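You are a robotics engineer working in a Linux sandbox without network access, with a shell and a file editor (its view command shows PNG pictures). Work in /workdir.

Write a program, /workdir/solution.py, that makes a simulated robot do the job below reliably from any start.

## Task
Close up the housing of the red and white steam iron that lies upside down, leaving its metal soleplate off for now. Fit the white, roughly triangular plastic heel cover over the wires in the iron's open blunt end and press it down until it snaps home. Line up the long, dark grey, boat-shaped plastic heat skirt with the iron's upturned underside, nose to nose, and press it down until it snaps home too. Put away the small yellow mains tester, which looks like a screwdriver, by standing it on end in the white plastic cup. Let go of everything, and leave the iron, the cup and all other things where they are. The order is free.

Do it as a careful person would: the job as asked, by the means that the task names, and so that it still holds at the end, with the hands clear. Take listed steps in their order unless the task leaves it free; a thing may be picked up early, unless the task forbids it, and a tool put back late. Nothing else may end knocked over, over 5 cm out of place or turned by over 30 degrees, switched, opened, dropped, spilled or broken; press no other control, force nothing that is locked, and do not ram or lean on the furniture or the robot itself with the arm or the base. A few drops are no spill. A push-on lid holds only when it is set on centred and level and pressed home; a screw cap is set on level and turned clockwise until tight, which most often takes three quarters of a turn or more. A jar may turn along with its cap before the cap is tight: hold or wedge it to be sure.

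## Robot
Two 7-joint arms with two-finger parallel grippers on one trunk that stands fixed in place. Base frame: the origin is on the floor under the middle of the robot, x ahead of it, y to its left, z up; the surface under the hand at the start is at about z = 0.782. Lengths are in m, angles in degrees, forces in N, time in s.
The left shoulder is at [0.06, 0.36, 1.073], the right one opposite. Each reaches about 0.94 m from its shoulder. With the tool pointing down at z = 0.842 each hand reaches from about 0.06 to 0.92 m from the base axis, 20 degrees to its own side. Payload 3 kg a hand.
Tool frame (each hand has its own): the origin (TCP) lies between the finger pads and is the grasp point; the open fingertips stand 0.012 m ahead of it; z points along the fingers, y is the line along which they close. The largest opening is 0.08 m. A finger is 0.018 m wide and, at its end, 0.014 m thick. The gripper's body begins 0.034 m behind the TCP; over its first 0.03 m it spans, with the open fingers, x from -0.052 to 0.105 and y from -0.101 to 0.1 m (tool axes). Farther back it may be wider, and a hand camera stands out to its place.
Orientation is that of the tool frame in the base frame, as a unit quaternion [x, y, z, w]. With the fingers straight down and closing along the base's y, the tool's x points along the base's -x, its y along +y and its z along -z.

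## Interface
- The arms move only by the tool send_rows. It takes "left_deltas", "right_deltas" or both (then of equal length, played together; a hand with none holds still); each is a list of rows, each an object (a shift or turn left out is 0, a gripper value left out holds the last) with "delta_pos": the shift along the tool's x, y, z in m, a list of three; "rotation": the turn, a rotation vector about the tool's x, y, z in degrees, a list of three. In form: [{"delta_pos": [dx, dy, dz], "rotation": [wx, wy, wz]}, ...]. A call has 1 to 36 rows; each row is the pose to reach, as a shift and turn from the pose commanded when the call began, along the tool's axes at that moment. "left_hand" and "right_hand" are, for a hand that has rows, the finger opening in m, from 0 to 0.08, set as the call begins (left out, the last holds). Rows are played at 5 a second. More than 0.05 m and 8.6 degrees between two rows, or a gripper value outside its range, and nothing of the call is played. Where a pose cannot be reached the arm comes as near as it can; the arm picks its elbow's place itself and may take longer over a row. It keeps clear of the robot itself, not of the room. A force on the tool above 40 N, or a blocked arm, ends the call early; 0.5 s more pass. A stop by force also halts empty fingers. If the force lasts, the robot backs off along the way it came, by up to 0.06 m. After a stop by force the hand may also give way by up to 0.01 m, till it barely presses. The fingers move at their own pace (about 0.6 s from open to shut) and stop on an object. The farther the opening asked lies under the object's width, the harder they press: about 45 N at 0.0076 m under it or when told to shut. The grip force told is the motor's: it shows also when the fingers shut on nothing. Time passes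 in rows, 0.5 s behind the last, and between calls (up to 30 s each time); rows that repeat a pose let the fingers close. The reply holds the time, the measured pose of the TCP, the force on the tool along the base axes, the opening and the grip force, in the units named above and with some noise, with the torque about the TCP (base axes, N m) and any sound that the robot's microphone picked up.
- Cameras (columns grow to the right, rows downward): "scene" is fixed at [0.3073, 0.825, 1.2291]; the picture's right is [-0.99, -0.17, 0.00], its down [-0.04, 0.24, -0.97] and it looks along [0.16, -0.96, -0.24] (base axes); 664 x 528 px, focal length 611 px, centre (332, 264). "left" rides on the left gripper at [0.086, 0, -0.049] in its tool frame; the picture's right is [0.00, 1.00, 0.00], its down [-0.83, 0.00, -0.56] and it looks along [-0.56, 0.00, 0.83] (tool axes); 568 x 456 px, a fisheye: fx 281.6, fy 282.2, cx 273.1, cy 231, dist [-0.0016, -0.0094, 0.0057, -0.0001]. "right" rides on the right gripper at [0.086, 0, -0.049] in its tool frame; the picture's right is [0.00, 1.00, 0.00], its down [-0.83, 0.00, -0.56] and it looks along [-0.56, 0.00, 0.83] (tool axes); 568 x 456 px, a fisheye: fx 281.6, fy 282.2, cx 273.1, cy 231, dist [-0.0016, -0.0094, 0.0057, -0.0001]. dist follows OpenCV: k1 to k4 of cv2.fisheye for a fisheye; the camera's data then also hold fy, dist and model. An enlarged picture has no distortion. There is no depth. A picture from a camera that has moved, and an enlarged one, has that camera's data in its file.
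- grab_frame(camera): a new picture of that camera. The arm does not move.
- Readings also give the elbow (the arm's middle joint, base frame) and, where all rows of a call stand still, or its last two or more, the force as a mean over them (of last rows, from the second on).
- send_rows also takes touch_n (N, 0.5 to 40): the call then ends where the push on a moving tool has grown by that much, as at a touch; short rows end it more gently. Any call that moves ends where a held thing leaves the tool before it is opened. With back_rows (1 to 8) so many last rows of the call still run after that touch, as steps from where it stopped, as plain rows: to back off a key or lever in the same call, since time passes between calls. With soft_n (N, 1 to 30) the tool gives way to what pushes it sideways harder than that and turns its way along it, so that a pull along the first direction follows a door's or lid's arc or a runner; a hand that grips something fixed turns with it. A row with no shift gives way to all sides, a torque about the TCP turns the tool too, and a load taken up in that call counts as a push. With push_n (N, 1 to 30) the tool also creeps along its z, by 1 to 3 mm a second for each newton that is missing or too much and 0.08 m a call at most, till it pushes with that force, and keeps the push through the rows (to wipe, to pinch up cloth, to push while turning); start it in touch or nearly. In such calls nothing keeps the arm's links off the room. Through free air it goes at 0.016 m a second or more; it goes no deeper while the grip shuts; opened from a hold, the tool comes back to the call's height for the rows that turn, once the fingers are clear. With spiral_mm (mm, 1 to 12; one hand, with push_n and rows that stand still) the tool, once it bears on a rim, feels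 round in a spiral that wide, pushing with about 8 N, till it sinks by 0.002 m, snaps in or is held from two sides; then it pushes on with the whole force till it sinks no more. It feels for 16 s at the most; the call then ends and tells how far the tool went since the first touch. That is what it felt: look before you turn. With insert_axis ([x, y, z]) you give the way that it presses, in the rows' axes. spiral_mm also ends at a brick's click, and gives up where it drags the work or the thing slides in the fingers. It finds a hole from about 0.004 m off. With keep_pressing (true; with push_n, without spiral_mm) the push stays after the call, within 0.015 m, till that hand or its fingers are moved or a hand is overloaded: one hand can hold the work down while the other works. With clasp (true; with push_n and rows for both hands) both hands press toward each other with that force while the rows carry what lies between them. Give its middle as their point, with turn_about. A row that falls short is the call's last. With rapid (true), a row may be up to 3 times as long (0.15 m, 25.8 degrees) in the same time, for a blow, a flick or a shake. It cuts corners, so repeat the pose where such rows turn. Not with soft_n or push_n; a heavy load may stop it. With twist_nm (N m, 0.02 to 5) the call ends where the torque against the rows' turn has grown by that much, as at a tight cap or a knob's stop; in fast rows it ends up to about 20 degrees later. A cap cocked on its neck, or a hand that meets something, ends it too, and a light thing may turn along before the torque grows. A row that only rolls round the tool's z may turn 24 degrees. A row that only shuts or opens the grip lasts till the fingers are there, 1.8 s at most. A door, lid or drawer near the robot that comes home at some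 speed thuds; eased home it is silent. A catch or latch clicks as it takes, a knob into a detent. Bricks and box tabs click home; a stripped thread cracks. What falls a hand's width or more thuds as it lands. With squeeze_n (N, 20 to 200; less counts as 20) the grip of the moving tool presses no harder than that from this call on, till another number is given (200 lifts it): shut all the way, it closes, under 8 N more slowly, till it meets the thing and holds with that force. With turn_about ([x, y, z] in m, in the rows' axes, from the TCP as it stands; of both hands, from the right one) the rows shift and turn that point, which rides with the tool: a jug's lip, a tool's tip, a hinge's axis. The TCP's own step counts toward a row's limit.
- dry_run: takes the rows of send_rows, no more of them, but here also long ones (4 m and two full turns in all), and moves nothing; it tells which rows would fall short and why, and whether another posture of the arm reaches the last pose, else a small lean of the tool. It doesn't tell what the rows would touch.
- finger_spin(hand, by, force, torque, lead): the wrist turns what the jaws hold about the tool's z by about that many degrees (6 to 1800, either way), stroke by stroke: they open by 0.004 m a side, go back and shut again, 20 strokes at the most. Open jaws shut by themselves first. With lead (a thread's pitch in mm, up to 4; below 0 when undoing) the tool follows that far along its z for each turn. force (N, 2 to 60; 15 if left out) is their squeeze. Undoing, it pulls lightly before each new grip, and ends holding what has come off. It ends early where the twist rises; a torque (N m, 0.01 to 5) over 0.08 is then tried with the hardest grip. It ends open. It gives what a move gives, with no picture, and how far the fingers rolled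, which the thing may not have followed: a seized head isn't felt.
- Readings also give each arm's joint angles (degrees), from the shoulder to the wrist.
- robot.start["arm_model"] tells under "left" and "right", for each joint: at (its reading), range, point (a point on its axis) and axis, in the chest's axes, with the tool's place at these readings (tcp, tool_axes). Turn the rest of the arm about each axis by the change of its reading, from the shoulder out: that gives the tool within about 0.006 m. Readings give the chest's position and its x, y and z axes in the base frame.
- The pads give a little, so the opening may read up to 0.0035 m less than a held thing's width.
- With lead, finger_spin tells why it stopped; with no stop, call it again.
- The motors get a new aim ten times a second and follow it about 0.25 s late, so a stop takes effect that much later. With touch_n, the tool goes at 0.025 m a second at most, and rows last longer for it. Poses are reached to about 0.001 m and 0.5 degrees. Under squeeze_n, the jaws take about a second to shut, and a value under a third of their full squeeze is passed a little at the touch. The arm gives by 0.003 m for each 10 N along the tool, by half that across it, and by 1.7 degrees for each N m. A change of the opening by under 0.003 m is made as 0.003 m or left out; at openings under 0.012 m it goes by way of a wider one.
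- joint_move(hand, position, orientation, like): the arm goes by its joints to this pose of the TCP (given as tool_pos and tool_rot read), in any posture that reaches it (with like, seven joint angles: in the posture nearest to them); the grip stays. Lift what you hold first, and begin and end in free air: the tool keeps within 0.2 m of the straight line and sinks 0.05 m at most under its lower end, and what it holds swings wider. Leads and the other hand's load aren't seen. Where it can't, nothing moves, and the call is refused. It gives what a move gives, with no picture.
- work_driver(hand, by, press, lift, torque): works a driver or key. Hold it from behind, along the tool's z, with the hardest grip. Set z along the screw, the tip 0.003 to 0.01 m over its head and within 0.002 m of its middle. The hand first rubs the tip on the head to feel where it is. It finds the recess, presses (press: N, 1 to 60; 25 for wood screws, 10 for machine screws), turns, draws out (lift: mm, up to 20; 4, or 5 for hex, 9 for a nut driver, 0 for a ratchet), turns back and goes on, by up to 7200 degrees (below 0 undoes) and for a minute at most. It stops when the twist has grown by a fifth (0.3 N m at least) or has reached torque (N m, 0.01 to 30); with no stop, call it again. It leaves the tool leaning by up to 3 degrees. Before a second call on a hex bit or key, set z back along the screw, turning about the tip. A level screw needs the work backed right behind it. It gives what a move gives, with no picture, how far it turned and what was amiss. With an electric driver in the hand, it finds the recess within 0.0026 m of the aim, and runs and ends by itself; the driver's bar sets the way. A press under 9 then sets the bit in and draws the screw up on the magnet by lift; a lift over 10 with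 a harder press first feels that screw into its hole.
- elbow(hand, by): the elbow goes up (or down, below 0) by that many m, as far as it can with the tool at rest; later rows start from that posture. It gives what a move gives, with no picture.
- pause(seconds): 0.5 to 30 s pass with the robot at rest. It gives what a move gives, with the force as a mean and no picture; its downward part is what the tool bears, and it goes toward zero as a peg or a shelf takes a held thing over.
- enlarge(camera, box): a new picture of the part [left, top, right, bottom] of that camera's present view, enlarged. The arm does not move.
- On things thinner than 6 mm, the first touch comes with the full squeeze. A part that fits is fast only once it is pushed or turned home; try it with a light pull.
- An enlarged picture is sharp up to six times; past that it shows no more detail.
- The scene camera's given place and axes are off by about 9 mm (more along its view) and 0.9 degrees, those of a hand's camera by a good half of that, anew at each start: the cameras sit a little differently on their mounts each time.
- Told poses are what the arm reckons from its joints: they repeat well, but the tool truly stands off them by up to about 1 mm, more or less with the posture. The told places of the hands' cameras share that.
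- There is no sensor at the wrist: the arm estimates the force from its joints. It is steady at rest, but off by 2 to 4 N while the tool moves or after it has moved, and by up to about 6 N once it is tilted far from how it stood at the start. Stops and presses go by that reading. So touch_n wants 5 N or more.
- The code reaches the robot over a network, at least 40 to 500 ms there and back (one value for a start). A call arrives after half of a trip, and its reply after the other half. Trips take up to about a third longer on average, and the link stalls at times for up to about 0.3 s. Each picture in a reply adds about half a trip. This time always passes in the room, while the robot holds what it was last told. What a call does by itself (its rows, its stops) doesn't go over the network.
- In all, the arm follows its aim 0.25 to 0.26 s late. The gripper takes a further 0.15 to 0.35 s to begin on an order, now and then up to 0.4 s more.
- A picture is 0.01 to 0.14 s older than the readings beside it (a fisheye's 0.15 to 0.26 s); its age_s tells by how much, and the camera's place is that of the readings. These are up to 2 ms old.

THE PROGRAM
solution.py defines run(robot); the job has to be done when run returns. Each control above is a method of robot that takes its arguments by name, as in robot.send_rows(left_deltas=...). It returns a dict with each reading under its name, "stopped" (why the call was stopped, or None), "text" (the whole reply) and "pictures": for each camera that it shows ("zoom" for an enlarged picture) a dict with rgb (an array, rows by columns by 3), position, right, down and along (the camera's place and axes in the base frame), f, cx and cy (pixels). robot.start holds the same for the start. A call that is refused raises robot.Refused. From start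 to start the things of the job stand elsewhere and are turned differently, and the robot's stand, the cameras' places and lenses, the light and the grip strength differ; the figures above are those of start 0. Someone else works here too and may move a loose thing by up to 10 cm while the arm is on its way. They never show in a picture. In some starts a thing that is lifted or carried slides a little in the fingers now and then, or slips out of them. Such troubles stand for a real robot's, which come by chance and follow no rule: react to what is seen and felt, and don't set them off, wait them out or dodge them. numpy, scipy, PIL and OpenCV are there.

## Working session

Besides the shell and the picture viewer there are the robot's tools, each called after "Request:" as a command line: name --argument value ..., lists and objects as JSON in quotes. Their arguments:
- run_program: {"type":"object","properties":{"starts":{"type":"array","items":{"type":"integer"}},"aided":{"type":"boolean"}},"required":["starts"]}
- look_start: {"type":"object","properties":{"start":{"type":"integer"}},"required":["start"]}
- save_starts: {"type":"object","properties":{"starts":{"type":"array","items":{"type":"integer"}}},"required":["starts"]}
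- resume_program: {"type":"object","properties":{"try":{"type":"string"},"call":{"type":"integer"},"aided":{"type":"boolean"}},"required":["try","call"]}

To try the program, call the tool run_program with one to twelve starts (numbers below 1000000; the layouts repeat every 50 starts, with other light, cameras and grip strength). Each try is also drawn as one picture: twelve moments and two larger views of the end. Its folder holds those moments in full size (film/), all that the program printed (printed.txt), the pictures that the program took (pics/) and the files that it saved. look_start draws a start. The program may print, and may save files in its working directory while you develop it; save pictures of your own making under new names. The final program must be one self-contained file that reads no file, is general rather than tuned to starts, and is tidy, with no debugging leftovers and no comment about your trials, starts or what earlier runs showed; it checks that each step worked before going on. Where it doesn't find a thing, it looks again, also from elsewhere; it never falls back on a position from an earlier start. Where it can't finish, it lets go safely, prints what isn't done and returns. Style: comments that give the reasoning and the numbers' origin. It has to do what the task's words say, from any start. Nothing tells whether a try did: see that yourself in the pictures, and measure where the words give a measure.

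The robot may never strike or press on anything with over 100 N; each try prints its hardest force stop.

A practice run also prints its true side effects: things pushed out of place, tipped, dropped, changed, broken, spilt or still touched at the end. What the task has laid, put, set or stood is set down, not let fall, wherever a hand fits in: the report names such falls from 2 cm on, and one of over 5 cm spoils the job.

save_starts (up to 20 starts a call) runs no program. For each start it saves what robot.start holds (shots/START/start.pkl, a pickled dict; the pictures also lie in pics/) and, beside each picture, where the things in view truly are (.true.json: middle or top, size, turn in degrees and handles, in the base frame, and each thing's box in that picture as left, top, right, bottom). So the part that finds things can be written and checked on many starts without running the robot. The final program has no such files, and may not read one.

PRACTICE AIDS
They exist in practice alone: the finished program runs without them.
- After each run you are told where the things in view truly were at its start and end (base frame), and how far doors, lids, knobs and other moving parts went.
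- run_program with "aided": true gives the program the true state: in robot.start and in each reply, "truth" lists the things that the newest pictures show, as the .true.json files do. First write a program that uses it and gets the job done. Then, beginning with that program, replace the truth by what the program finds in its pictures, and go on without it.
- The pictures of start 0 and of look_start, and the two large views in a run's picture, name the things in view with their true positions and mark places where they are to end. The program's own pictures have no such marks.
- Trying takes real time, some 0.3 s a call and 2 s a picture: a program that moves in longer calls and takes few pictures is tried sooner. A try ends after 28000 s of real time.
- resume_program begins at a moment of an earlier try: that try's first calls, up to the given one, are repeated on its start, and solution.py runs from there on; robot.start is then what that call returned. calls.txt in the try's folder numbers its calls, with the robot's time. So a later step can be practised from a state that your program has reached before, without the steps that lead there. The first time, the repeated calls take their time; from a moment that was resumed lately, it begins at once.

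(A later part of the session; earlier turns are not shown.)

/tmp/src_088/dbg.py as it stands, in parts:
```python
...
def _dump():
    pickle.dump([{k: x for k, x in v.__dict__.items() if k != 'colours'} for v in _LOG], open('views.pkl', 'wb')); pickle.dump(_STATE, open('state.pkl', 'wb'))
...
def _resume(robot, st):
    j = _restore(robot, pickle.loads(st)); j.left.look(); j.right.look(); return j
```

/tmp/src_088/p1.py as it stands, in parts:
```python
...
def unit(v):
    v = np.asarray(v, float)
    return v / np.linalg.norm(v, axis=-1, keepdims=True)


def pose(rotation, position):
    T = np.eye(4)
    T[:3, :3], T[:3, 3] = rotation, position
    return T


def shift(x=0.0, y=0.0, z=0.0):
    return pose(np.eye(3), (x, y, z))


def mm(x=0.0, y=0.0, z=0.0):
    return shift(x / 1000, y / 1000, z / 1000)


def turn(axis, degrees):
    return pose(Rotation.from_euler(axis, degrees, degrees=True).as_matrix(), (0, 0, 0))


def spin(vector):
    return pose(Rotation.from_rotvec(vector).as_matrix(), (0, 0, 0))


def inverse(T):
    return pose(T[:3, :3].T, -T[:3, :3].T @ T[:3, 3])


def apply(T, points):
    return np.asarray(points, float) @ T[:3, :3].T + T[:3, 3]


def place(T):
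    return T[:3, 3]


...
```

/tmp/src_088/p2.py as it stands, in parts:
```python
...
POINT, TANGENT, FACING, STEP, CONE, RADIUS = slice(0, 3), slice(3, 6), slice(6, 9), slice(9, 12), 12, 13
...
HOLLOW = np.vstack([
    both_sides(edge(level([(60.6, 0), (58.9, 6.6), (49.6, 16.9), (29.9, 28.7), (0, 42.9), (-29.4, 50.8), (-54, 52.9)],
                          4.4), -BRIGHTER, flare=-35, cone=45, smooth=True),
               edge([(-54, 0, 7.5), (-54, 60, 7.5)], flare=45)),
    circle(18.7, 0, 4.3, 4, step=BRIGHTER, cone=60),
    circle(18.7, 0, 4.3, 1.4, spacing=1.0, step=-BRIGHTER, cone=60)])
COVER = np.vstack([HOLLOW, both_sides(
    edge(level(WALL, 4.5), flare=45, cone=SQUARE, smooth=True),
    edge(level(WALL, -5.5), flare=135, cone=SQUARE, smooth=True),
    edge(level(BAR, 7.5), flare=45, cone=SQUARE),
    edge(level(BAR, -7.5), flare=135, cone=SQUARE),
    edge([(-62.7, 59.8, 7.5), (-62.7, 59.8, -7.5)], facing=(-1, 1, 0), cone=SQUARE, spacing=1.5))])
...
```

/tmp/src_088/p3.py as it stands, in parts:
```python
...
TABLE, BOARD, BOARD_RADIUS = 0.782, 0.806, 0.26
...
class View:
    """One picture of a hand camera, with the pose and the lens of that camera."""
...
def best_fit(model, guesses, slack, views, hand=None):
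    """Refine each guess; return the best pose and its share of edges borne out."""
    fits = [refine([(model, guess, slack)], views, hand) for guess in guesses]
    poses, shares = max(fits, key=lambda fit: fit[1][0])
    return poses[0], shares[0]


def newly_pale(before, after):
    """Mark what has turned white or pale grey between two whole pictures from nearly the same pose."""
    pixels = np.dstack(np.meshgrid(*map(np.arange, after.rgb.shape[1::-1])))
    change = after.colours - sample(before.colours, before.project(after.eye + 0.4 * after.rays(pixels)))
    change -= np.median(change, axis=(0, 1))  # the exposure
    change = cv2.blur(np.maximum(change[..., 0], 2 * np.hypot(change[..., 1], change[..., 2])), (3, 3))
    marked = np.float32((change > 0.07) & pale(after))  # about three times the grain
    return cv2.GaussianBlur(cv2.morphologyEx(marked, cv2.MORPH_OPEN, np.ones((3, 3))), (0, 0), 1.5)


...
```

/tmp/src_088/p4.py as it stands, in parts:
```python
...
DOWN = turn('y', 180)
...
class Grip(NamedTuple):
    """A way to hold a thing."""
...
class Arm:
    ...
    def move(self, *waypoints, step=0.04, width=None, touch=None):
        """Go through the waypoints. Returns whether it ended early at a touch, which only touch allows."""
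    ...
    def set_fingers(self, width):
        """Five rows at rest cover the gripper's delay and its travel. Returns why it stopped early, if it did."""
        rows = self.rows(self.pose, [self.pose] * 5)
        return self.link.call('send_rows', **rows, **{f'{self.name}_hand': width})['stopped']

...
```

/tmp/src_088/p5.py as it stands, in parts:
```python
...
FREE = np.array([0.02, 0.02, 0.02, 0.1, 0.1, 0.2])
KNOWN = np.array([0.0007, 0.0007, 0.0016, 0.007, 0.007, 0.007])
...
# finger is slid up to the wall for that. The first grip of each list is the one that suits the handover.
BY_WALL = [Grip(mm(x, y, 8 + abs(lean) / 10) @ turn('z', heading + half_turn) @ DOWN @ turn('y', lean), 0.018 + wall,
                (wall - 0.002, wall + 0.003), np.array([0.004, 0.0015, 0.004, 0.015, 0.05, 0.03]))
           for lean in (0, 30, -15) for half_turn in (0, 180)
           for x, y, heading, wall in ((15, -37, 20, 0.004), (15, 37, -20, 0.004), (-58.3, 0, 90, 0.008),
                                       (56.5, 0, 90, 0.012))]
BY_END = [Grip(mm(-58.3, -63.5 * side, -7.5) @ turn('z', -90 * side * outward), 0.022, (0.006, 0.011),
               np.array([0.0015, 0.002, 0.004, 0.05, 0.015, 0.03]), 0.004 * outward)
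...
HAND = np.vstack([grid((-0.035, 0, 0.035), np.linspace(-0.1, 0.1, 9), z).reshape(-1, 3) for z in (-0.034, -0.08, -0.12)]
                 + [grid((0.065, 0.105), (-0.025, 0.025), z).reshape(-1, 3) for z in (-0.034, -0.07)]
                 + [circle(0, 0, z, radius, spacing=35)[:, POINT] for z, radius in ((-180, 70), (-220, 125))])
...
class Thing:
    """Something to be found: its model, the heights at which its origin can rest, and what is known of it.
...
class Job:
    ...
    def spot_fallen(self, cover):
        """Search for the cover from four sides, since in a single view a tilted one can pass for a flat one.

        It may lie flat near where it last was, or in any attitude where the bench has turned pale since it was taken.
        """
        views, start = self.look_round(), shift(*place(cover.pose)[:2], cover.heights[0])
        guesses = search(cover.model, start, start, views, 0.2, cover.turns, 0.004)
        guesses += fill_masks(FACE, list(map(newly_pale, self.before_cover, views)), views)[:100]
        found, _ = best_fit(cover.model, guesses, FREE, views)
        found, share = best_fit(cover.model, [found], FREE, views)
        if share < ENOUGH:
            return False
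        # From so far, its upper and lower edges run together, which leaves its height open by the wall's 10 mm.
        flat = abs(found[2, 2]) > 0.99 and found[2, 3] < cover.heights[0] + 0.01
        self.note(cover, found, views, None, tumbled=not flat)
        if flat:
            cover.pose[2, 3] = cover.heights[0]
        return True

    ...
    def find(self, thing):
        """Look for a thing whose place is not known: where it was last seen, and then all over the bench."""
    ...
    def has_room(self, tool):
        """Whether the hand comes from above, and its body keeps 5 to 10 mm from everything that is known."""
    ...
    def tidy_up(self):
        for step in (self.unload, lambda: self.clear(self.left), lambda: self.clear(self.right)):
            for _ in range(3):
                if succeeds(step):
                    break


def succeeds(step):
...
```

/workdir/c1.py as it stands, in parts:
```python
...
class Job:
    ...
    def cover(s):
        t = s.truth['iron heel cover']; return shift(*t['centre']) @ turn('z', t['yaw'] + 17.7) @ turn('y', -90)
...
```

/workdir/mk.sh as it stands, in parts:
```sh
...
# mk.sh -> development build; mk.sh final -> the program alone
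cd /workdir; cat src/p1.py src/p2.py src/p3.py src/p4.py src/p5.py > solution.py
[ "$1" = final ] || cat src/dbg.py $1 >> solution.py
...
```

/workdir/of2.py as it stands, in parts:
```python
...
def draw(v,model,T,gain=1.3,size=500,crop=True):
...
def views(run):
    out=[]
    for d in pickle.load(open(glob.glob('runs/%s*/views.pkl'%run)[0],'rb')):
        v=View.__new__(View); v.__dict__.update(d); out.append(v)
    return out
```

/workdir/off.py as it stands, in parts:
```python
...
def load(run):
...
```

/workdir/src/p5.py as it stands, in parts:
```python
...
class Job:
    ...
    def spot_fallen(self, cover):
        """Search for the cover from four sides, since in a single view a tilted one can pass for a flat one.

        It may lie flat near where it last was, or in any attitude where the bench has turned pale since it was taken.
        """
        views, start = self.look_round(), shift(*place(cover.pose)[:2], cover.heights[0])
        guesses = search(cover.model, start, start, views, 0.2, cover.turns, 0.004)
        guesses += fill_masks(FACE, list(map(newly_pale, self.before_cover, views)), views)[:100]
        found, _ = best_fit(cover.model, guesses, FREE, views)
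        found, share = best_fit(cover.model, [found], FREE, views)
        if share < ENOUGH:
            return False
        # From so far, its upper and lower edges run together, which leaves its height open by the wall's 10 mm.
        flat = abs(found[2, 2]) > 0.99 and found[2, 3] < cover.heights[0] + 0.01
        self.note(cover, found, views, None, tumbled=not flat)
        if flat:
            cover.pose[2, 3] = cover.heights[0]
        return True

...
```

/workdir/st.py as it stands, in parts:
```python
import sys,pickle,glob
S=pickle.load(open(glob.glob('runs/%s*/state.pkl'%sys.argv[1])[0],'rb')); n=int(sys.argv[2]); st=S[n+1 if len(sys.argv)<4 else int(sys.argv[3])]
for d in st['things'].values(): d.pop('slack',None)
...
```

Request:
resume_program --try "088_start143" --call 121 --aided true

```text
start 143: the program ran to its end; ended at 312 s after 18 calls; force stops 0; side effects: none; picture: runs/090_start143/film.png
truly, at the start (base frame, m): steam iron housing middle [0.901, -0.016, 0.867], turned 66.0 degrees; yellow mains tester middle [0.486, -0.08, 0.788], turned -90.0 degrees; plastic cup middle [0.341, -0.058, 0.83], turned -125.0 degrees; black rag middle [0.676, -0.375, 0.799], its own corners [[0.662, -0.21, 0.785], [0.586, -0.525, 0.785], [0.706, -0.524, 0.785], [0.779, -0.232, 0.809]], 56% lying open; iron heel cover middle [0.541, 0.149, 0.789], turned -56.0 degrees; steel spring clip middle [0.793, -0.36, 0.808], turned -148.0 degrees; white fan capacitor middle [0.809, -0.405, 0.818], turned -36.0 degrees; pliers handle middle [0.822, -0.315, 0.812], turned to 0.0 degrees (shut 0.0, open 32.0); fan motor shaft middle [0.789, -0.594, 0.913], turned to -0.0 degrees (shut 0.0, open 360.0); red pliers middle [0.837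, -0.327, 0.813], turned 38.0 degrees; fan canopy middle [0.877, -0.401, 0.841], turned -162.0 degrees; red steam seal middle [0.733, 0.112, 0.809], turned -90.0 degrees; bit case lid middle [0.779, 0.15, 0.819], turned to -0.0 degrees (shut 0.0, open 165.0); iron soleplate middle [0.713, -0.085, 0.815], turned 147.0 degrees; screwdriver bit case middle [0.776, 0.158, 0.81], turned -63.0 degrees; large fibre router front antenna middle [0.814, 0.421, 0.838], turned to 4.4 degrees (shut 4.0, open 95.0)
truly, at the end (base frame, m): steam iron housing middle [0.902, -0.016, 0.867], turned 66.0 degrees; yellow mains tester middle [0.355, -0.048, 0.848], turned 60.0 degrees; plastic cup middle [0.341, -0.058, 0.83], turned -125.0 degrees; skirt's neutral contact middle [0.849, -0.07, 0.933], slid to -0.0 (shut 0.0, open 0.002); skirt's live contact middle [0.885, -0.086, 0.933], slid to -0.0 (shut 0.0, open 0.002); iron heat skirt middle [0.904, 0.004, 0.941], turned 66.0 degrees; iron soleplate middle [0.713, -0.085, 0.815], turned 147.0 degrees; brass terminal screw middle [0.789, -0.11, 0.823], turned to 360.0 degrees (shut 0.0, open 1080.0); steel terminal screw middle [0.767, -0.143, 0.823], turned to 0.0 degrees (shut 0.0, open 1080.0); small screw middle [0.744, 0.096, 0.809], turned 120.0 degrees; red steam seal middle [0.733, 0.112, 0.809], turned -90.0 degrees; black cord clamp middle [0.8, 0.083, 0.808], turned -49.0 degrees; bit case lid middle [0.779, 0.15, 0.819], turned to -0.0 degrees (shut 0.0, open 165.0); size eight star driver bit middle [0.797, 0.129, 0.813], turned -63.0 degrees; size seven star driver bit middle [0.792, 0.139, 0.813], turned -63.0 degrees; size six star driver bit middle [0.787, 0.149, 0.813], turned -63.0 degrees
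truly, parts that move: pliers handle turns from 0 (shut) to 32 (open) degrees: 0 at the start, 0 to 0 on the way, 0 at the end; fan motor shaft turns from 0 (shut) to 360 (open) degrees: -0 at the start, -0 to -0 on the way, -0 at the end; bit case lid turns from 0 (shut) to 165 (open) degrees: -0 at the start, -0 to -0 on the way, -0 at the end; large fibre router front antenna turns from 4 (shut) to 95 (open) degrees: 4.4 at the start, 4.4 to 4.4 on the way, 4.4 at the end; large fibre router back antenna turns from 18 (shut) to 95 (open) degrees: 17.7 at the start, 17.7 to 17.7 on the way, 17.7 at the end; round modem antenna turns from 85 (shut) to 95 (open) degrees: 85.1 at the start, 85.1 to 85.1 on the way, 85.1 at the end; old switch rocker turns from -9 (shut) to 9 (open) degrees: -9 at the start, -9 to -9 on the way, -9 at the end; brass terminal screw turns from 0 (shut) to 1080 (open) degrees: 360 at the start, 360 to 360 on the way, 360 at the end
{'name': 'iron heel cover', 'centre': [0.886, -0.186, 0.837], 'size': [0.015, 0.12, 0.126], 'yaw': 95.0, 'tilt': 90, 'foot_top_z': [0.813, 0.861]}
```

```bash
cd /workdir && cat > /tmp/t10.py <<'E'
exec(open('of2.py').read())
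for f in ('p4','p5'): exec(open('src/%s.py'%f).read())
np.set_printoptions(suppress=True,precision=2,linewidth=200)
V=views('090_start143')[2:]; far,close=V[0::2],V[1::2]
M=COVER[len(HOLLOW):]
def show(T): return np.r_[place(T)*1000,np.degrees(np.arctan2(T[1,0],T[0,0]))],T[2,:3]
def mk(x,y,z,yaw,row):
    r=unit(np.array(row)); s=np.sign(r[2]); 
    R=Rotation.align_vectors([[0,0,1]],[r])[0].as_matrix(); T=pose(R,(0,0,0)); y0=np.degrees(np.arctan2(T[1,0],T[0,0]))
    return mm(x,y,z)@turn('z',yaw-y0)@T
G=[mk(876.8,-184.2,826.9,176.6,[-0.15,-0.32,-0.94]),mk(879.3,-189.5,838.3,-179.7,[-0.07,-0.26,-0.96]),mk(878.7,-189.9,837.1,-179.4,[-0.02,0.32,0.95]),mk(880.9,-190.2,839.8,178.3,[-0.13,-0.34,-0.93]),mk(878.1,-187.7,832,-176.1,[-0.12,0.28,0.95])]
for g in G:
    print('guess',*show(g))
    for name,VV in (('far',far),('close',close)):
        t=time.time()
        gs=[shift(z=dz)@g@turn('x',fl) for dz in (-0.01,-0.005,0,0.005,0.01) for fl in (0,180)]
        T,s=best_fit(COVER,gs,FREE,VV); T,s=best_fit(COVER,[T],FREE,VV)
        up=T if T[2,2]>0 else T@turn('x',180)
        print('  ',name,*show(T),round(s,2),'hollow',round(best_fit(HOLLOW,[up],KNOWN,VV)[1],2),round(time.time()-t,1))
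W=np.zeros((500,2000,3),np.uint8)
for i,v in enumerate(close):
    im=draw(v,COVER,T); W[:im.shape[0],500*i:500*i+im.shape[1]]=im
cv2.imwrite('/tmp/v.png',W[...,::-1])
E
python /tmp/t10.py
```

```text
guess [ 876.8 -184.2  826.9  176.6] [-0.15 -0.32 -0.94]
   far [ 878.75 -187.27  819.89 -179.72] [-0.06 -0.36 -0.93] 0.41 hollow 0.21 0.3
   close [ 878.38 -183.56  836.44  177.08] [-0.18 -0.33 -0.93] 0.36 hollow 0.21 0.5
guess [ 879.3 -189.5  838.3 -179.7] [-0.07 -0.26 -0.96]
   far [ 879.49 -190.29  833.39 -174.87] [ 0.   -0.27 -0.96] 0.47 hollow 0.41 0.3
   close [ 882.88 -188.67  834.34 -177.66] [-0.09 -0.23 -0.97] 0.36 hollow 0.26 0.5
guess [ 878.7 -189.9  837.1 -179.4] [-0.02  0.32  0.95]
   far [ 879.61 -190.36  833.78 -174.98] [ 0.01 -0.27 -0.96] 0.47 hollow 0.41 0.3
   close [ 882.24 -188.91  840.65 -177.  ] [-0.02 -0.33 -0.95] 0.43 hollow 0.44 0.5
guess [ 880.9 -190.2  839.8  178.3] [-0.13 -0.34 -0.93]
   far [ 883.24 -190.47  825.11 -177.69] [-0.11 -0.35 -0.93] 0.45 hollow 0.34 0.3
   close [ 884.52 -189.67  845.95 -179.43] [-0.17 -0.32 -0.93] 0.41 hollow 0.24 0.4
guess [ 878.1 -187.7  832.  -176.1] [-0.12  0.28  0.95]
   far [ 878.55 -188.39  827.21 -174.11] [-0.13 -0.3  -0.94] 0.41 hollow 0.37 0.3
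   close [ 879.4  -186.48  830.01 -175.74] [-0.09 -0.31 -0.95] 0.41 hollow 0.33 0.4
```

View /tmp/v.png

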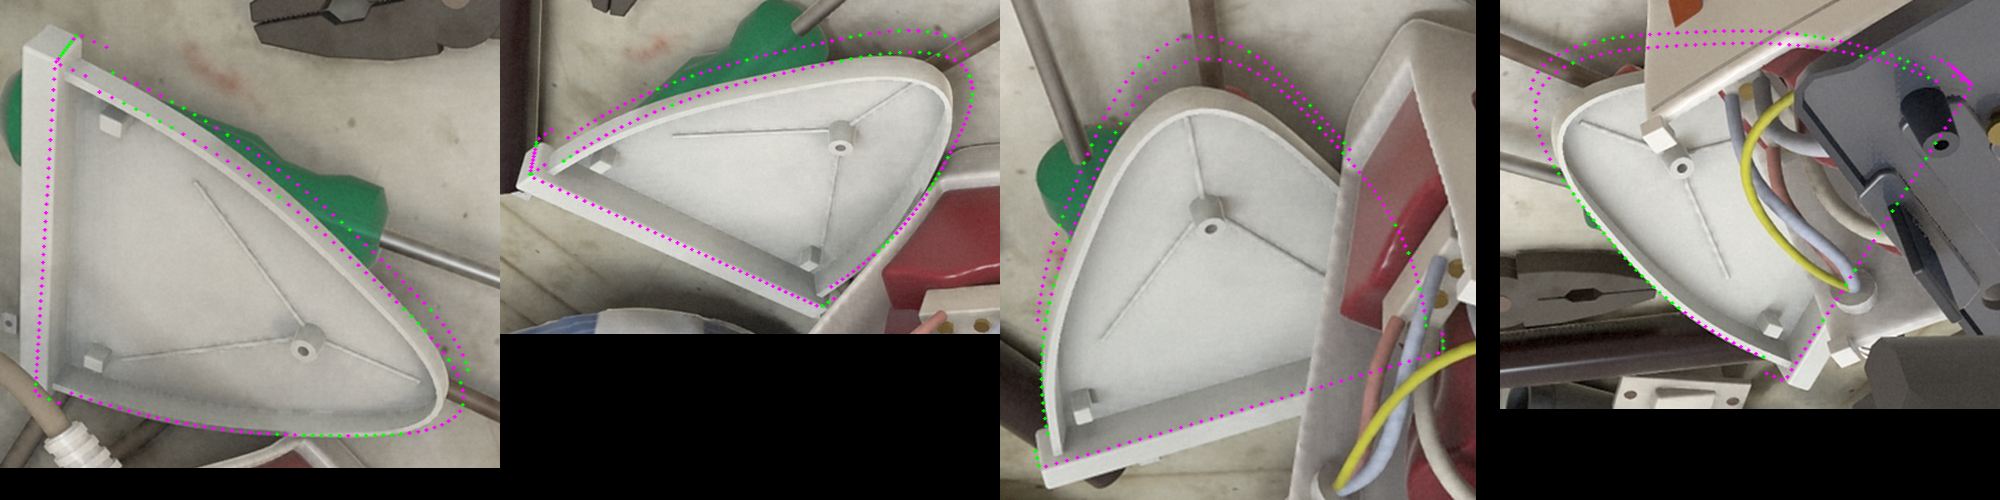

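```bash
cd /workdir && cat >> /tmp/t10.py <<'E'
print()
def climb(model,T,VV,rounds=4,n=12,seed=0):
    rng=np.random.default_rng(seed)
    for r in range(rounds):
        gs=[T]+[T@shift(*s[:3])@spin(s[3:]*12)@turn('x',180*(k%2)) for k,s in enumerate(rng.normal(0,0.005,(n,6)))]
        T,s=best_fit(model,gs,FREE,VV)
    return T,s
for g in G:
    print('guess',*show(g))
    for name,VV in (('far',far),('close',close)):
      for mn,mod in (('full',COVER),('outl',M)):
        t=time.time()
        T,s=climb(mod,g,VV,6,20)
        up=T if T[2,2]>0 else T@turn('x',180)
        print('  ',name,mn,*show(T),round(s,2),'hollow',round(best_fit(HOLLOW,[up],KNOWN,VV)[1],2),round(time.time()-t,1))
E
python /tmp/t10.py | sed -n '17,$p'
```

```text
guess [ 876.8 -184.2  826.9  176.6] [-0.15 -0.32 -0.94]
   far full [ 885.6  -186.95  835.49 -175.59] [-0.02 -0.3  -0.96] 0.52 hollow 0.6 2.8
   far outl [ 889.75 -190.16  825.36 -175.68] [-0.02  0.31  0.95] 0.49 hollow 0.28 2.4
   close full [ 887.5  -185.16  833.64 -174.92] [ 0.   -0.29 -0.96] 0.53 hollow 0.62 4.1
   close outl [ 886.95 -185.75  834.52 -175.29] [-0.01 -0.29 -0.96] 0.6 hollow 0.75 3.6
guess [ 879.3 -189.5  838.3 -179.7] [-0.07 -0.26 -0.96]
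   far full [ 885.27 -188.73  833.1  -173.93] [-0.09 -0.28 -0.96] 0.5 hollow 0.53 2.9
   far outl [ 885.59 -186.7   836.02 -175.64] [-0.01  0.29  0.96] 0.52 hollow 0.61 2.6
   close full [ 886.41 -185.87  834.98 -175.17] [-0.01  0.28  0.96] 0.61 hollow 0.76 4.5
   close outl [ 887.05 -185.82  834.4  -175.29] [-0.01 -0.29 -0.96] 0.6 hollow 0.75 3.9
guess [ 878.7 -189.9  837.1 -179.4] [-0.02  0.32  0.95]
   far full [ 885.6  -186.95  835.5  -175.59] [-0.02 -0.3  -0.96] 0.52 hollow 0.6 3.0
   far outl [ 885.6  -186.95  835.5  -175.59] [-0.02 -0.3  -0.96] 0.52 hollow 0.6 2.5
   close full [ 886.42 -185.87  834.97 -175.18] [-0.01  0.28  0.96] 0.61 hollow 0.76 4.2
   close outl [ 887.1  -185.85  834.35 -175.29] [-0.01 -0.29 -0.96] 0.6 hollow 0.75 3.6
guess [ 880.9 -190.2  839.8  178.3] [-0.13 -0.34 -0.93]
   far full [ 886.9  -186.23  834.2  -175.79] [-0.02 -0.29 -0.96] 0.51 hollow 0.6 2.8
   far outl [ 885.61 -186.96  835.5  -175.6 ] [-0.02 -0.3  -0.96] 0.52 hollow 0.6 2.5
   close full [ 886.43 -185.87  834.96 -175.18] [-0.01  0.28  0.96] 0.61 hollow 0.76 4.7
   close outl [ 885.94 -184.93  834.7  -176.51] [-0.03  0.33  0.94] 0.52 hollow 0.47 3.8
guess [ 878.1 -187.7  832.  -176.1] [-0.12  0.28  0.95]
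   far full [ 885.6  -186.96  835.5  -175.59] [-0.02 -0.3  -0.96] 0.52 hollow 0.6 3.0
   far outl [ 885.6  -186.96  835.5  -175.59] [-0.02 -0.3  -0.96] 0.52 hollow 0.6 2.6
   close full [ 885.46 -184.95  837.97 -174.97] [-0.04 -0.22 -0.97] 0.52 hollow 0.5 4.8
   close outl [ 885.46 -184.95  837.97 -174.97] [-0.04 -0.22 -0.97] 0.52 hollow 0.5 3.9
```

```bash
cd /workdir && for f in $(grep -l spot_fallen runs/*/trace.txt); do echo $f $(grep -c spot_fallen $f); grep spot_fallen $f | head -3 | cut -c1-230; done; sed -n 330,345p src/p3.py
```

```text
runs/070_start13/trace.txt 1
 16 298.6 spot_fallen True [ 833.1 -196.   869.    36.7    0. ] [-1. -0.  0.] True [0.63, 0.63, 0.0, 0.61] ([0.833, -0.196, 0.87], 66.0, 0, [0.807, 0.933])
runs/071_start13/trace.txt 3
 16 293.2 spot_fallen True [ 798.5 -193.7  861.   -38.8   -0.3] [-0.55 -0.78 -0.3 ] True [0.63, 0.63, 0.01, 0.63] ([0.799, -0.193, 0.86], 63.0, 56, [0.777, 0.944])
 35 334.1 spot_fallen True [ 798.7 -193.3  861.   -37.8   -0.3] [-0.56 -0.78 -0.3 ] True [0.58, 0.65, 0.65, 0.01, 0.64] ([0.799, -0.193, 0.86], 64.0, 56, [0.776, 0.944])
 54 375.6 spot_fallen True [ 798.7 -193.2  861.5  -37.    -0.3] [-0.56 -0.77 -0.29] True [0.57, 0.65, 0.64, 0.01, 0.64] ([0.799, -0.192, 0.86], 65.0, 56, [0.776, 0.944])
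runs/072_start13/trace.txt 2
 16 293.2 spot_fallen True [ 798.5 -193.7  860.9  -38.8   -0.3] [-0.55 -0.78 -0.3 ] True [0.63, 0.63, 0.01, 0.63] ([0.799, -0.193, 0.86], 63.0, 56, [0.777, 0.944])
 39 353.7 spot_fallen True [525.8 109.2 792.1 -38.6   1. ] [ 0.04 -0.01  1.  ] False [0.64, 0.63, 0.63, 0.66] ([0.526, 0.111, 0.789], -57.0, 90, [0.782, 0.797])
runs/073_start13/trace.txt 3
 16 296.4 spot_fallen True [ 893.3 -263.3  842.5  177.3    1. ] [-0.01  0.    1.  ] True [0.62, 0.62, 0.73] ([0.895, -0.262, 0.843], 117.0, 90, [0.835, 0.85])
 32 323.1 spot_fallen True [ 893.5 -263.3  842.5  177.3    1. ] [-0.02  0.    1.  ] True [0.61, 0.61, 0.73] ([0.895, -0.262, 0.843], 117.0, 90, [0.835, 0.85])
 47 348.7 spot_fallen True [ 893.7 -263.5  842.8  177.2    1. ] [-0.01  0.    1.  ] True [0.62, 0.62, 0.72] ([0.895, -0.262, 0.843], 117.0, 90, [0.835, 0.85])
runs/074_start13/trace.txt 1
 16 294.8 spot_fallen True [ 784.6 -230.8  830.4   14.1    1. ] [-0.05  0.07  1.  ] True [0.71, 0.7, 0.69] ([0.785, -0.23, 0.831], -35.0, 87, [0.816, 0.845])
runs/075_start13/trace.txt 1
 16 291.3 spot_fallen True [ 646.5 -244.5  817.6  148.2    1. ] [-0.11  0.04  0.99] True [0.75, 0.75, 0.64] ([0.647, -0.243, 0.815], 120.0, 84, [0.797, 0.833])
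runs/076_start13/trace.txt 3
 16 296.5 spot_fallen True [ 893.1 -263.4  841.2  177.3    1. ] [-0.05 -0.    1.  ] True [0.56, 0.59, 0.7] ([0.895, -0.262, 0.843], 117.0, 90, [0.835, 0.85])
 40 341.6 spot_fallen True [ 890.4 -258.   840.8 -179.5    1. ] [-0.04  0.24  0.97] True [0.63, 0.55, 0.55, 0.68] ([0.89, -0.257, 0.842], 100.0, 88, [0.818, 0.865])
 49 364.3 spot_fallen True [ 890.4 -258.1  840.9 -179.5    1. ] [-0.04  0.24  0.97] True [0.56, 0.56, 0.66] ([0.89, -0.257, 0.842], 100.0, 88, [0.818, 0.865])
runs/077_start13/trace.txt 1
 16 296.4 spot_fallen True [ 893.2 -263.2  842.7  177.3    1. ] [-0.01  0.01  1.  ] True [0.63, 0.62, 0.72] ([0.895, -0.262, 0.843], 117.0, 90, [0.835, 0.85])
runs/086_start114/trace.txt 2
132 313.7 spot_fallen True [559.9  44.7 795.8 -38.3   1. ] [ 0.03 -0.01  1.  ] True [0.88, 0.67, 0.66, 0.55] 
151 362.8 spot_fallen True [562.5  17.5 795.9 -42.7   1. ] [ 0.03 -0.01  1.  ] True [0.65, 0.68, 0.68, 0.58] 
runs/086_start117/trace.txt 1
167 336.5 spot_fallen True [541.7  96.1 791.1 -38.2   1. ] [-0.04  0.    1.  ] False [0.9, 0.62, 0.62, 0.62] 
runs/086_start123/trace.txt 1
114 233.9 spot_fallen True [545.   94.3 791.9 -43.3   1. ] [-0.05  0.    1.  ] False [0.8, 0.57, 0.57, 0.57] 
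runs/087_start133/trace.txt 1
114 234.8 spot_fallen True [547.4  33.5 789.  -38.3   1. ] [-0.03 -0.    1.  ] False [0.77, 0.66, 0.66, 0.64] 
runs/087_start135/trace.txt 1
134 268.5 spot_fallen True [586.1  51.7 789.  -47.8   1. ] [-0.05  0.01  1.  ] False [0.82, 0.59, 0.59, 0.51] 
runs/088_start143/trace.txt 19
133 308.3 spot_fallen True [ 876.8 -184.2  826.9  176.6   -0.9] [-0.15 -0.32 -0.94] True [0.42, 0.43, 0.24, 0.43] 
145 334.8 spot_fallen True [ 879.3 -189.5  838.3 -179.7   -1. ] [-0.07 -0.26 -0.96] True [0.42, 0.42, 0.32, 0.42] 
157 360.5 spot_fallen True [ 878.7 -189.9  837.1 -179.4    0.9] [-0.02  0.32  0.95] True [0.53, 0.53, 0.57] 
        turns = Rotation.from_rotvec(step[:, :3]).as_matrix() @ np.tile(turns, (steps, 1, 1))
        places = np.clip(np.tile(places, (steps, 1)) + 0.04 * step[:, 3:], *bench)
        score = sum(map(covered, views, running_sums))
        best = score.reshape(steps, climbers).argmax(0) * climbers + np.arange(climbers)
        turns, places, score = turns[best], places[best], score[best]
    return [pose(turns[k], places[k]) for k in np.argsort(-score)]
```

```bash
cd /workdir && cat > /tmp/t11.py <<'E'
exec(open('of2.py').read())
for f in ('p4','p5'): exec(open('src/%s.py'%f).read())
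import re
from multiprocessing import Pool
np.set_printoptions(suppress=True,precision=2,linewidth=200)
M=COVER[len(HOLLOW):]
def show(T): return np.r_[place(T)*1000,np.degrees(np.arctan2(T[1,0],T[0,0]))].round(1),T[2,:3]
def climb(model,guess,views,rounds=8,n=24,seed=0):
    for steps in np.random.default_rng(seed).normal(0,0.005,(rounds,n,6)):
        guess,share=best_fit(model,[guess]+[guess@shift(*s[:3])@spin(12*s[3:]) for s in steps],FREE,views)
    return guess,share
def job(a):
    run,n,line=a
    V=[v for v in views(run) if v.tag=='look_round' and v.n<=n][-4:]
    S=pickle.load(open(glob.glob('runs/%s*/state.pkl'%run)[0],'rb')); 
    g=S[min(k for k in S if k>n)]['things']['cover']['pose']
    out=['%s %d %s'%(run,n,line[line.find('(['):] if '([' in line else ''),'   was %s %s'%show(g)]
    for seed in (0,1):
      for mn,mod in (('outl',M),):
        T,s=climb(mod,g,V,seed=seed); facing=sum(unit(v.eye-place(T))@T[:3,2] for v in V); up=T if facing>0 else T@turn('x',180)
        out.append('   %s %s %s %.2f hollow %.2f'%(mn,*show(up),s,best_fit(HOLLOW,[up],KNOWN,V)[1]))
    return '\n'.join(out)
A=[]
for f in sorted(glob.glob('runs/*/trace.txt')):
    L=[l for l in open(f) if 'spot_fallen' in l]
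    for l in L[:(4 if '143' in f else 2)]:
        if f.split('/')[1][:3] not in ('071','073','077'): A.append((f.split('/')[1],int(l.split()[0]),l.strip()))
with Pool(6) as p:
    for o in p.imap(job,A): print(o)
E
nproc; OMP_NUM_THREADS=1 OPENBLAS_NUM_THREADS=1 python /tmp/t11.py
```

```text
2
070_start13 16 ([0.833, -0.196, 0.87], 66.0, 0, [0.807, 0.933])
   was [ 833.1 -196.   869.    36.7] [-1. -0.  0.]
   outl [ 833.1 -195.9  869.1   40.7] [-1.    0.   -0.01] 0.63 hollow 0.00
   outl [ 833.1 -195.9  869.2   39.9] [-1.    0.   -0.01] 0.64 hollow 0.00
072_start13 16 ([0.799, -0.193, 0.86], 63.0, 56, [0.777, 0.944])
   was [ 798.5 -193.7  860.9  -38.8] [-0.55 -0.78 -0.3 ]
   outl [ 798.4 -193.7  861.   -38.8] [-0.55  0.78  0.3 ] 0.63 hollow 0.01
   outl [ 798.5 -193.7  860.9  -38.8] [-0.55  0.78  0.3 ] 0.63 hollow 0.01
072_start13 39 ([0.526, 0.111, 0.789], -57.0, 90, [0.782, 0.797])
   was [525.8 109.2 792.1 -38.6] [ 0.04 -0.01  1.  ]
   outl [525.9 109.1 792.7 -38.8] [ 0.05 -0.    1.  ] 0.63 hollow 0.66
   outl [525.9 109.1 792.7 -38.7] [ 0.05 -0.    1.  ] 0.63 hollow 0.66
074_start13 16 ([0.785, -0.23, 0.831], -35.0, 87, [0.816, 0.845])
   was [ 784.6 -230.8  830.4   14.1] [-0.05  0.07  1.  ]
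   outl [ 784.6 -230.8  830.6   14. ] [-0.05  0.07  1.  ] 0.70 hollow 0.70
   outl [ 784.6 -230.9  830.1   14.2] [-0.05  0.08  1.  ] 0.71 hollow 0.69
075_start13 16 ([0.647, -0.243, 0.815], 120.0, 84, [0.797, 0.833])
   was [ 646.5 -244.5  817.6  148.2] [-0.11  0.04  0.99]
   outl [ 646.5 -244.5  817.5  148.2] [-0.11  0.04  0.99] 0.75 hollow 0.71
   outl [ 646.5 -244.5  817.6  148.2] [-0.11  0.05  0.99] 0.75 hollow 0.71
076_start13 16 ([0.895, -0.262, 0.843], 117.0, 90, [0.835, 0.85])
   was [ 893.1 -263.4  841.2  177.3] [-0.05 -0.    1.  ]
   outl [ 893.6 -263.1  842.5  177.3] [-0.01  0.    1.  ] 0.60 hollow 0.74
   outl [ 893.6 -263.2  842.5  177.3] [-0.01  0.    1.  ] 0.60 hollow 0.74
076_start13 40 ([0.89, -0.257, 0.842], 100.0, 88, [0.818, 0.865])
   was [ 890.4 -258.   840.8 -179.5] [-0.04  0.24  0.97]
   outl [ 890.4 -257.9  841.5 -179.5] [-0.03  0.24  0.97] 0.55 hollow 0.68
   outl [ 890.6 -258.   842.  -179.4] [-0.01  0.23  0.97] 0.55 hollow 0.68
086_start114 132 
   was [559.9  44.7 795.8 -38.3] [ 0.03 -0.01  1.  ]
   outl [559.9  44.7 795.8 -38.3] [ 0.03 -0.01  1.  ] 0.67 hollow 0.55
   outl [559.9  44.7 795.7 -38.3] [ 0.03 -0.01  1.  ] 0.67 hollow 0.55
086_start114 151 
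   was [562.5  17.5 795.9 -42.7] [ 0.03 -0.01  1.  ]
   outl [562.5  17.5 795.9 -42.7] [ 0.03 -0.01  1.  ] 0.68 hollow 0.58
   outl [562.5  17.5 795.8 -42.7] [ 0.03 -0.01  1.  ] 0.68 hollow 0.58
086_start117 167 
   was [541.7  96.1 791.1 -38.2] [-0.04  0.    1.  ]
   outl [540.8  98.  792.5 -38. ] [ 0.03 -0.02  1.  ] 0.66 hollow 0.67
   outl [540.8  97.9 792.7 -38. ] [ 0.04 -0.02  1.  ] 0.66 hollow 0.66
086_start123 114 
   was [545.   94.3 791.9 -43.3] [-0.05  0.    1.  ]
   outl [544.4  95.9 794.2 -43.3] [ 0.03 -0.01  1.  ] 0.64 hollow 0.60
   outl [544.4  95.9 794.3 -43.4] [ 0.03 -0.01  1.  ] 0.64 hollow 0.59
087_start133 114 
   was [547.4  33.5 789.  -38.3] [-0.03 -0.    1.  ]
   outl [546.6  34.7 793.2 -38.2] [ 0.03 -0.01  1.  ] 0.67 hollow 0.65
   outl [546.6  34.7 793.3 -38.2] [ 0.03 -0.01  1.  ] 0.68 hollow 0.65
087_start135 134 
   was [586.1  51.7 789.  -47.8] [-0.05  0.01  1.  ]
   outl [585.8  53.8 795.  -47.5] [ 0.03 -0.01  1.  ] 0.63 hollow 0.61
   outl [585.8  53.8 795.1 -47.5] [ 0.03 -0.01  1.  ] 0.64 hollow 0.61
088_start143 133 
   was [ 876.8 -184.2  826.9  176.6] [-0.15 -0.32 -0.94]
   outl [ 878.8 -190.3  836.8 -179.4] [-0.02  0.32  0.95] 0.55 hollow 0.57
   outl [ 878.7 -190.3  836.9 -179.3] [-0.02  0.32  0.95] 0.55 hollow 0.57
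088_start143 145 
   was [ 879.3 -189.5  838.3 -179.7] [-0.07 -0.26 -0.96]
   outl [ 878.7 -189.8  836.6 -179.3] [-0.03  0.33  0.94] 0.55 hollow 0.57
   outl [ 878.7 -189.8  836.6 -179.3] [-0.03  0.33  0.94] 0.55 hollow 0.57
088_start143 157 
   was [ 878.7 -189.9  837.1 -179.4] [-0.02  0.32  0.95]
   outl [ 878.5 -189.7  837.8 -179.4] [-0.01  0.32  0.95] 0.53 hollow 0.58
   outl [ 880.3 -187.9  835.2 -178.9] [-0.01  0.31  0.95] 0.53 hollow 0.57
088_start143 166 
   was [ 880.9 -190.2  839.8  178.3] [-0.13 -0.34 -0.93]
   outl [ 881.4 -188.3  833.3 -178.8] [-0.02  0.31  0.95] 0.53 hollow 0.53
   outl [ 881.4 -188.3  833.3 -178.8] [-0.02  0.31  0.95] 0.53 hollow 0.53
```

```bash
cd /workdir && python - <<'E'
s=open('src/p3.py').read()
s=s.replace('''def newly_pale(before, after):''','''def climb(model, guess, slack, views):
    """Like best_fit, from random poses round the best so far: a single fit may stick at an edge next to its own."""
    for steps in np.random.default_rng(0).normal(0, [0.005] * 3 + [0.06] * 3, (6, 24, 6)):
        guess, share = best_fit(model, [guess] + [guess @ shift(*s[:3]) @ spin(s[3:]) for s in steps], slack, views)
    return guess, share


def newly_pale(before, after):''')
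open('src/p3.py','w').write(s)
s=open('src/p5.py').read()
s=s.replace('''        found, _ = best_fit(cover.model, guesses, FREE, views)
        found, share = best_fit(cover.model, [found], FREE, views)
''','''        found, share = climb(cover.model, best_fit(cover.model, guesses, FREE, views)[0], FREE, views)
''')
s=s.replace('''BY_WALL = [Grip(mm(x, y, 8 + abs(lean) / 10) @ turn('z', heading + half_turn) @ DOWN @ turn('y', lean), 0.018 + wall,
                (wall - 0.002, wall + 0.003), np.array([0.004, 0.0015, 0.004, 0.015, 0.05, 0.03]))
           for lean in (0, 30, -15) for half_turn in (0, 180)
           for x, y, heading, wall in ((15, -37, 20, 0.004), (15, 37, -20, 0.004), (-58.3, 0, 90, 0.008),
                                       (56.5, 0, 90, 0.012))]
''','''BY_WALL = [Grip(mm(x, y * side, z) @ turn('z', half_turn - heading * side) @ DOWN @ turn('y', lean), 0.018 + wall,
                (wall - 0.002, wall + 0.003), np.array([0.004, 0.0015, 0.004, 0.015, 0.05, 0.03]))
           for lean, z in ((0, 8), (25, 10.5), (45, 11), (-15, 9.5)) for half_turn in (0, 180)
           for x, y, heading, wall in ((15, 37, 20, 0.004), (-25, 51, 11, 0.004), (46, 20, 37, 0.005),
                                       (-58.3, 0, 90, 0.008), (56.5, 0, 90, 0.012))
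           for side in ((-1, 1) if y else (1,))]
''')
open('src/p5.py','w').write(s)
E
cat > /tmp/t12.py <<'E'
for f in ('p1','p2','p3','p4','p5'): exec(open('src/%s.py'%f).read())
np.set_printoptions(suppress=True,precision=2,linewidth=200)
outer=COVER[len(HOLLOW):][:,POINT]*1000; outer=outer[np.abs(outer[:,2]-4.5)<0.01][:,:2]
inner=HOLLOW[:,POINT]*1000; inner=inner[np.abs(inner[:,2]-4.4)<0.01][:,:2]
for g in BY_WALL[:8]:
    P=apply(inverse(g.pose),np.c_[np.vstack([outer,inner]),np.full(len(outer)+len(inner),4.5)]/1000)*1000
    m=(np.abs(P[:,0])<9.5)&(np.abs(P[:,1])<12)
    if m.any(): print(place(g.pose)*1000,'y range',P[m,1].min().round(1),P[m,1].max().round(1),'slope',np.degrees(np.polyfit(P[m,0],P[m,1],1)[0]).round(1))
print(len(BY_WALL))
E
python /tmp/t12.py; python /tmp/t5.py 088_start143
```

```text
[ 15. -37.   8.] y range -2.7 1.6 slope -6.9
[15. 37.  8.] y range -1.6 2.7 slope 6.9
[-25. -51.   8.] y range -1.9 1.3 slope 1.4
[-25.  51.   8.] y range -1.3 1.9 slope -1.4
[ 46. -20.   8.] y range -1.9 1.3 slope 2.7
[46. 20.  8.] y range -1.3 1.9 slope -2.7
[56.5  0.   8. ] y range 2.1 6.3 slope -0.0
64
[[-0.427 -0.864  0.265 -0.164]
 [ 0.904 -0.4    0.154 -0.057]
 [-0.027  0.305  0.952 -0.034]
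 [ 0.     0.     0.     1.   ]]
```

```bash
cd /workdir && cat > /tmp/t13.py <<'E'
import pickle,glob,sys,numpy as np
for f in ('p1','p2','p3','p4','p5'): exec(open('src/%s.py'%f).read())
np.set_printoptions(suppress=True,precision=3,linewidth=200)
st=pickle.load(open(glob.glob('runs/088_start143/state.pkl')[0],'rb')); s=st[158]
j=Job.__new__(Job)
for n,d in s['things'].items():
    t=Thing(n,None,None); t.__dict__.update(d); setattr(j,n,t)
C=j.cover.pose; print(inverse(j.housing.pose)@C)
for x,y,h in ((15,37,20),(-25,51,11),(46,20,37),(-58.3,0,90),(56.5,0,90)):
 for side in ((-1,1) if y else (1,)):
  for ht in (0,180):
   for lean in (-15,0,25,45,65):
    z=12*np.cos(np.radians(lean))+9*abs(np.sin(np.radians(lean)))-4
    T=C@mm(x,y*side,z)@turn('z',ht-h*side)@DOWN@turn('y',lean)
    B=apply(T,HAND); I=apply(inverse(j.housing.pose),B)
    pen=(np.array((0.155,0.07,0.075))-np.abs(I)).min(1).max()
    low=B[:,2].min()-TABLE-0.047
    if pen<0.012 and low>-0.012 and T[2,2]<-0.5: print(x,y*side,ht,lean,'iron pen %.0f low %.0f'%(pen*1000,low*1000),T[2,2].round(2),place(T),'wrist',apply(T,(0,0,-0.21)),np.linalg.norm(apply(T,(0,0,-0.21))-(0.06,-0.36,1.073)).round(3),j.has_room(T))
E
python /tmp/t13.py
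```

```text
[[-0.42  -0.862  0.282 -0.167]
 [ 0.907 -0.392  0.152 -0.056]
 [-0.021  0.32   0.947 -0.031]
 [ 0.     0.     0.     1.   ]]
15 37 180 65 iron pen 11 low -12 -0.52 [ 0.864 -0.222  0.858] wrist [ 1.041 -0.253  0.966] 0.992 False
-25 51 180 45 iron pen 2 low 7 -0.73 [ 0.904 -0.234  0.864] wrist [ 1.046 -0.211  1.017] 0.999 False
-58.3 0 180 65 iron pen -3 low 14 -0.69 [ 0.937 -0.186  0.847] wrist [ 0.935 -0.337  0.993] 0.879 True
56.5 0 180 65 iron pen -1 low 12 -0.69 [ 0.822 -0.188  0.845] wrist [ 0.821 -0.339  0.99 ] 0.765 True
```

```bash
cd /workdir && grep -h "close_on.*heel cover\|missed" runs/0[5678]*/trace.txt | awk '{print $4,$7,$8,$9,$10,$11}' | grep -v "\[1\]\|\[2\]" | sort | uniq -c; grep -l "missed" runs/0[5678]*/trace.txt; python - <<'E'
s=open('src/p5.py').read()
s=s.replace("for lean, z in ((0, 8), (25, 10.5), (45, 11), (-15, 9.5)) for half_turn in (0, 180)","for lean, z in ((0, 8), (25, 10.5), (45, 11), (65, 9.5), (-15, 9.5)) for half_turn in (0, 180)")
open('src/p5.py','w').write(s)
E
cat > src/x11.py <<'E'
def run(robot):
  try:
    j = _resume(robot, _ST); left, right = j.left, j.right
    j.before_cover = []
    for d in [d for d in pickle.load(open('/workdir/runs/%s/views.pkl' % _RUN, 'rb')) if d['tag'] == 'look_round'][:4]:
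        v = View.__new__(View); v.__dict__.update(d); j.before_cover.append(v)
    j.housing.home = j.housing.pose
    if right.load:
        j.cover.pose, j.cover.astray, right.load = right.load_pose, True, None
        right.set_fingers(0.03); right.move(*[right.pose] * 5)
    for _ in range(5):
        j.tidy_up()
        if j.cover.done: break
        succeeds(j.fit_cover)
    j.tidy_up(); print('done', j.cover.done)
  finally: _dump()
E
cat > stage.sh <<'E'
#!/bin/sh
# stage.sh RUN CALL [script]
cd /workdir; python st.py $1 $2 $2; echo "_RUN = '$1'" >> src/st.py; ./mk.sh "src/st.py ${3:-src/x11.py}"
E
chmod +x stage.sh; ./stage.sh 088_start143 125
```

```text
      1 left 0.004 [3]   
      1 left 0.004 [6]   
      1 left 0.0142 [48]   
      1 right 0.0036 [14]   
      1 right 0.0082 [13]   
      1 right 0.013 [25]   
      1 the missed the heel cover 
      4 the missed the mains tester 
runs/076_start13/trace.txt
runs/083_start102/trace.txt
1504 solution.py
```

Request:
resume_program --try "088_start143" --call 125

```text
start 143: the program ran to its end; ended at 466 s after 74 calls; force stops 0; side effects: none; picture: runs/091_start143/film.png
truly, at the start (base frame, m): steam iron housing middle [0.901, -0.016, 0.867], turned 66.0 degrees; yellow mains tester middle [0.486, -0.08, 0.788], turned -90.0 degrees; plastic cup middle [0.341, -0.058, 0.83], turned -125.0 degrees; black rag middle [0.676, -0.375, 0.799], its own corners [[0.662, -0.21, 0.785], [0.586, -0.525, 0.785], [0.706, -0.524, 0.785], [0.779, -0.232, 0.809]], 56% lying open; iron heel cover middle [0.541, 0.149, 0.789], turned -56.0 degrees; steel spring clip middle [0.793, -0.36, 0.808], turned -148.0 degrees; white fan capacitor middle [0.809, -0.405, 0.818], turned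 -36.0 degrees; pliers handle middle [0.822, -0.315, 0.812], turned to 0.0 degrees (shut 0.0, open 32.0); fan motor shaft middle [0.789, -0.594, 0.913], turned to -0.0 degrees (shut 0.0, open 360.0); red pliers middle [0.837, -0.327, 0.813], turned 38.0 degrees; fan canopy middle [0.877, -0.401, 0.841], turned -162.0 degrees; red steam seal middle [0.733, 0.112, 0.809], turned -90.0 degrees; bit case lid middle [0.779, 0.15, 0.819], turned to -0.0 degrees (shut 0.0, open 165.0); iron soleplate middle [0.713, -0.085, 0.815], turned 147.0 degrees; screwdriver bit case middle [0.776, 0.158, 0.81], turned -63.0 degrees; large fibre router front antenna middle [0.814, 0.421, 0.838], turned to 4.4 degrees (shut 4.0, open 95.0)
truly, at the end (base frame, m): steam iron housing middle [0.902, -0.016, 0.867], turned 66.0 degrees; yellow mains tester middle [0.355, -0.048, 0.848], turned 60.0 degrees; plastic cup middle [0.341, -0.058, 0.83], turned -125.0 degrees; black rag middle [0.676, -0.375, 0.799], its own corners [[0.662, -0.21, 0.785], [0.586, -0.525, 0.785], [0.706, -0.524, 0.785], [0.779, -0.232, 0.809]], 56% lying open; fan motor shaft middle [0.789, -0.594, 0.913], turned to -0.0 degrees (shut 0.0, open 360.0); iron heel cover middle [0.417, -0.53, 0.789], turned 180.0 degrees; large fibre router front antenna middle [0.814, 0.421, 0.838], turned to 4.4 degrees (shut 4.0, open 95.0); white fan capacitor middle [0.809, -0.405, 0.818], turned -36.0 degrees; steel spring clip middle [0.793, -0.36, 0.808], turned -148.0 degrees; small screw middle [0.776, -0.277, 0.809], turned -140.0 degrees; small screw middle [0.829, -0.425, 0.809], turned -175.0 degrees; small screw middle [0.831, -0.406, 0.809], turned -5.0 degrees; ceiling fan motor middle [0.789, -0.594, 0.823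], turned -90.0 degrees; pliers handle middle [0.822, -0.315, 0.812], turned to 0.0 degrees (shut 0.0, open 32.0); small screw middle [0.838, -0.414, 0.809], turned -170.0 degrees; fan canopy middle [0.877, -0.401, 0.841], turned -162.0 degrees
truly, parts that move: pliers handle turns from 0 (shut) to 32 (open) degrees: 0 at the start, 0 to 0 on the way, 0 at the end; fan motor shaft turns from 0 (shut) to 360 (open) degrees: -0 at the start, -0 to -0 on the way, -0 at the end; bit case lid turns from 0 (shut) to 165 (open) degrees: -0 at the start, -0 to -0 on the way, -0 at the end; large fibre router front antenna turns from 4 (shut) to 95 (open) degrees: 4.4 at the start, 4.4 to 4.4 on the way, 4.4 at the end; skirt's neutral contact slides from 0 (shut) to 2 (open) mm: -0 at the start, -0 to -0 on the way, -0 at the end; skirt's live contact slides from 0 (shut) to 2 (open) mm: -0 at the start, -0 to -0 on the way, -0 at the end; brass terminal screw turns from 0 (shut) to 1080 (open) degrees: 360 at the start, 360 to 360 on the way, 360 at the end; old switch rocker turns from -9 (shut) to 9 (open) degrees: -9 at the start, -9 to -9 on the way, -9 at the end
Setback: no hand can get at the heel cover.
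Setback: no hand can get at the heel cover.
Setback: no hand can get at the heel cover.
Setback: no hand can get at the heel cover.
Setback: no hand can get at the heel cover.
done False
```

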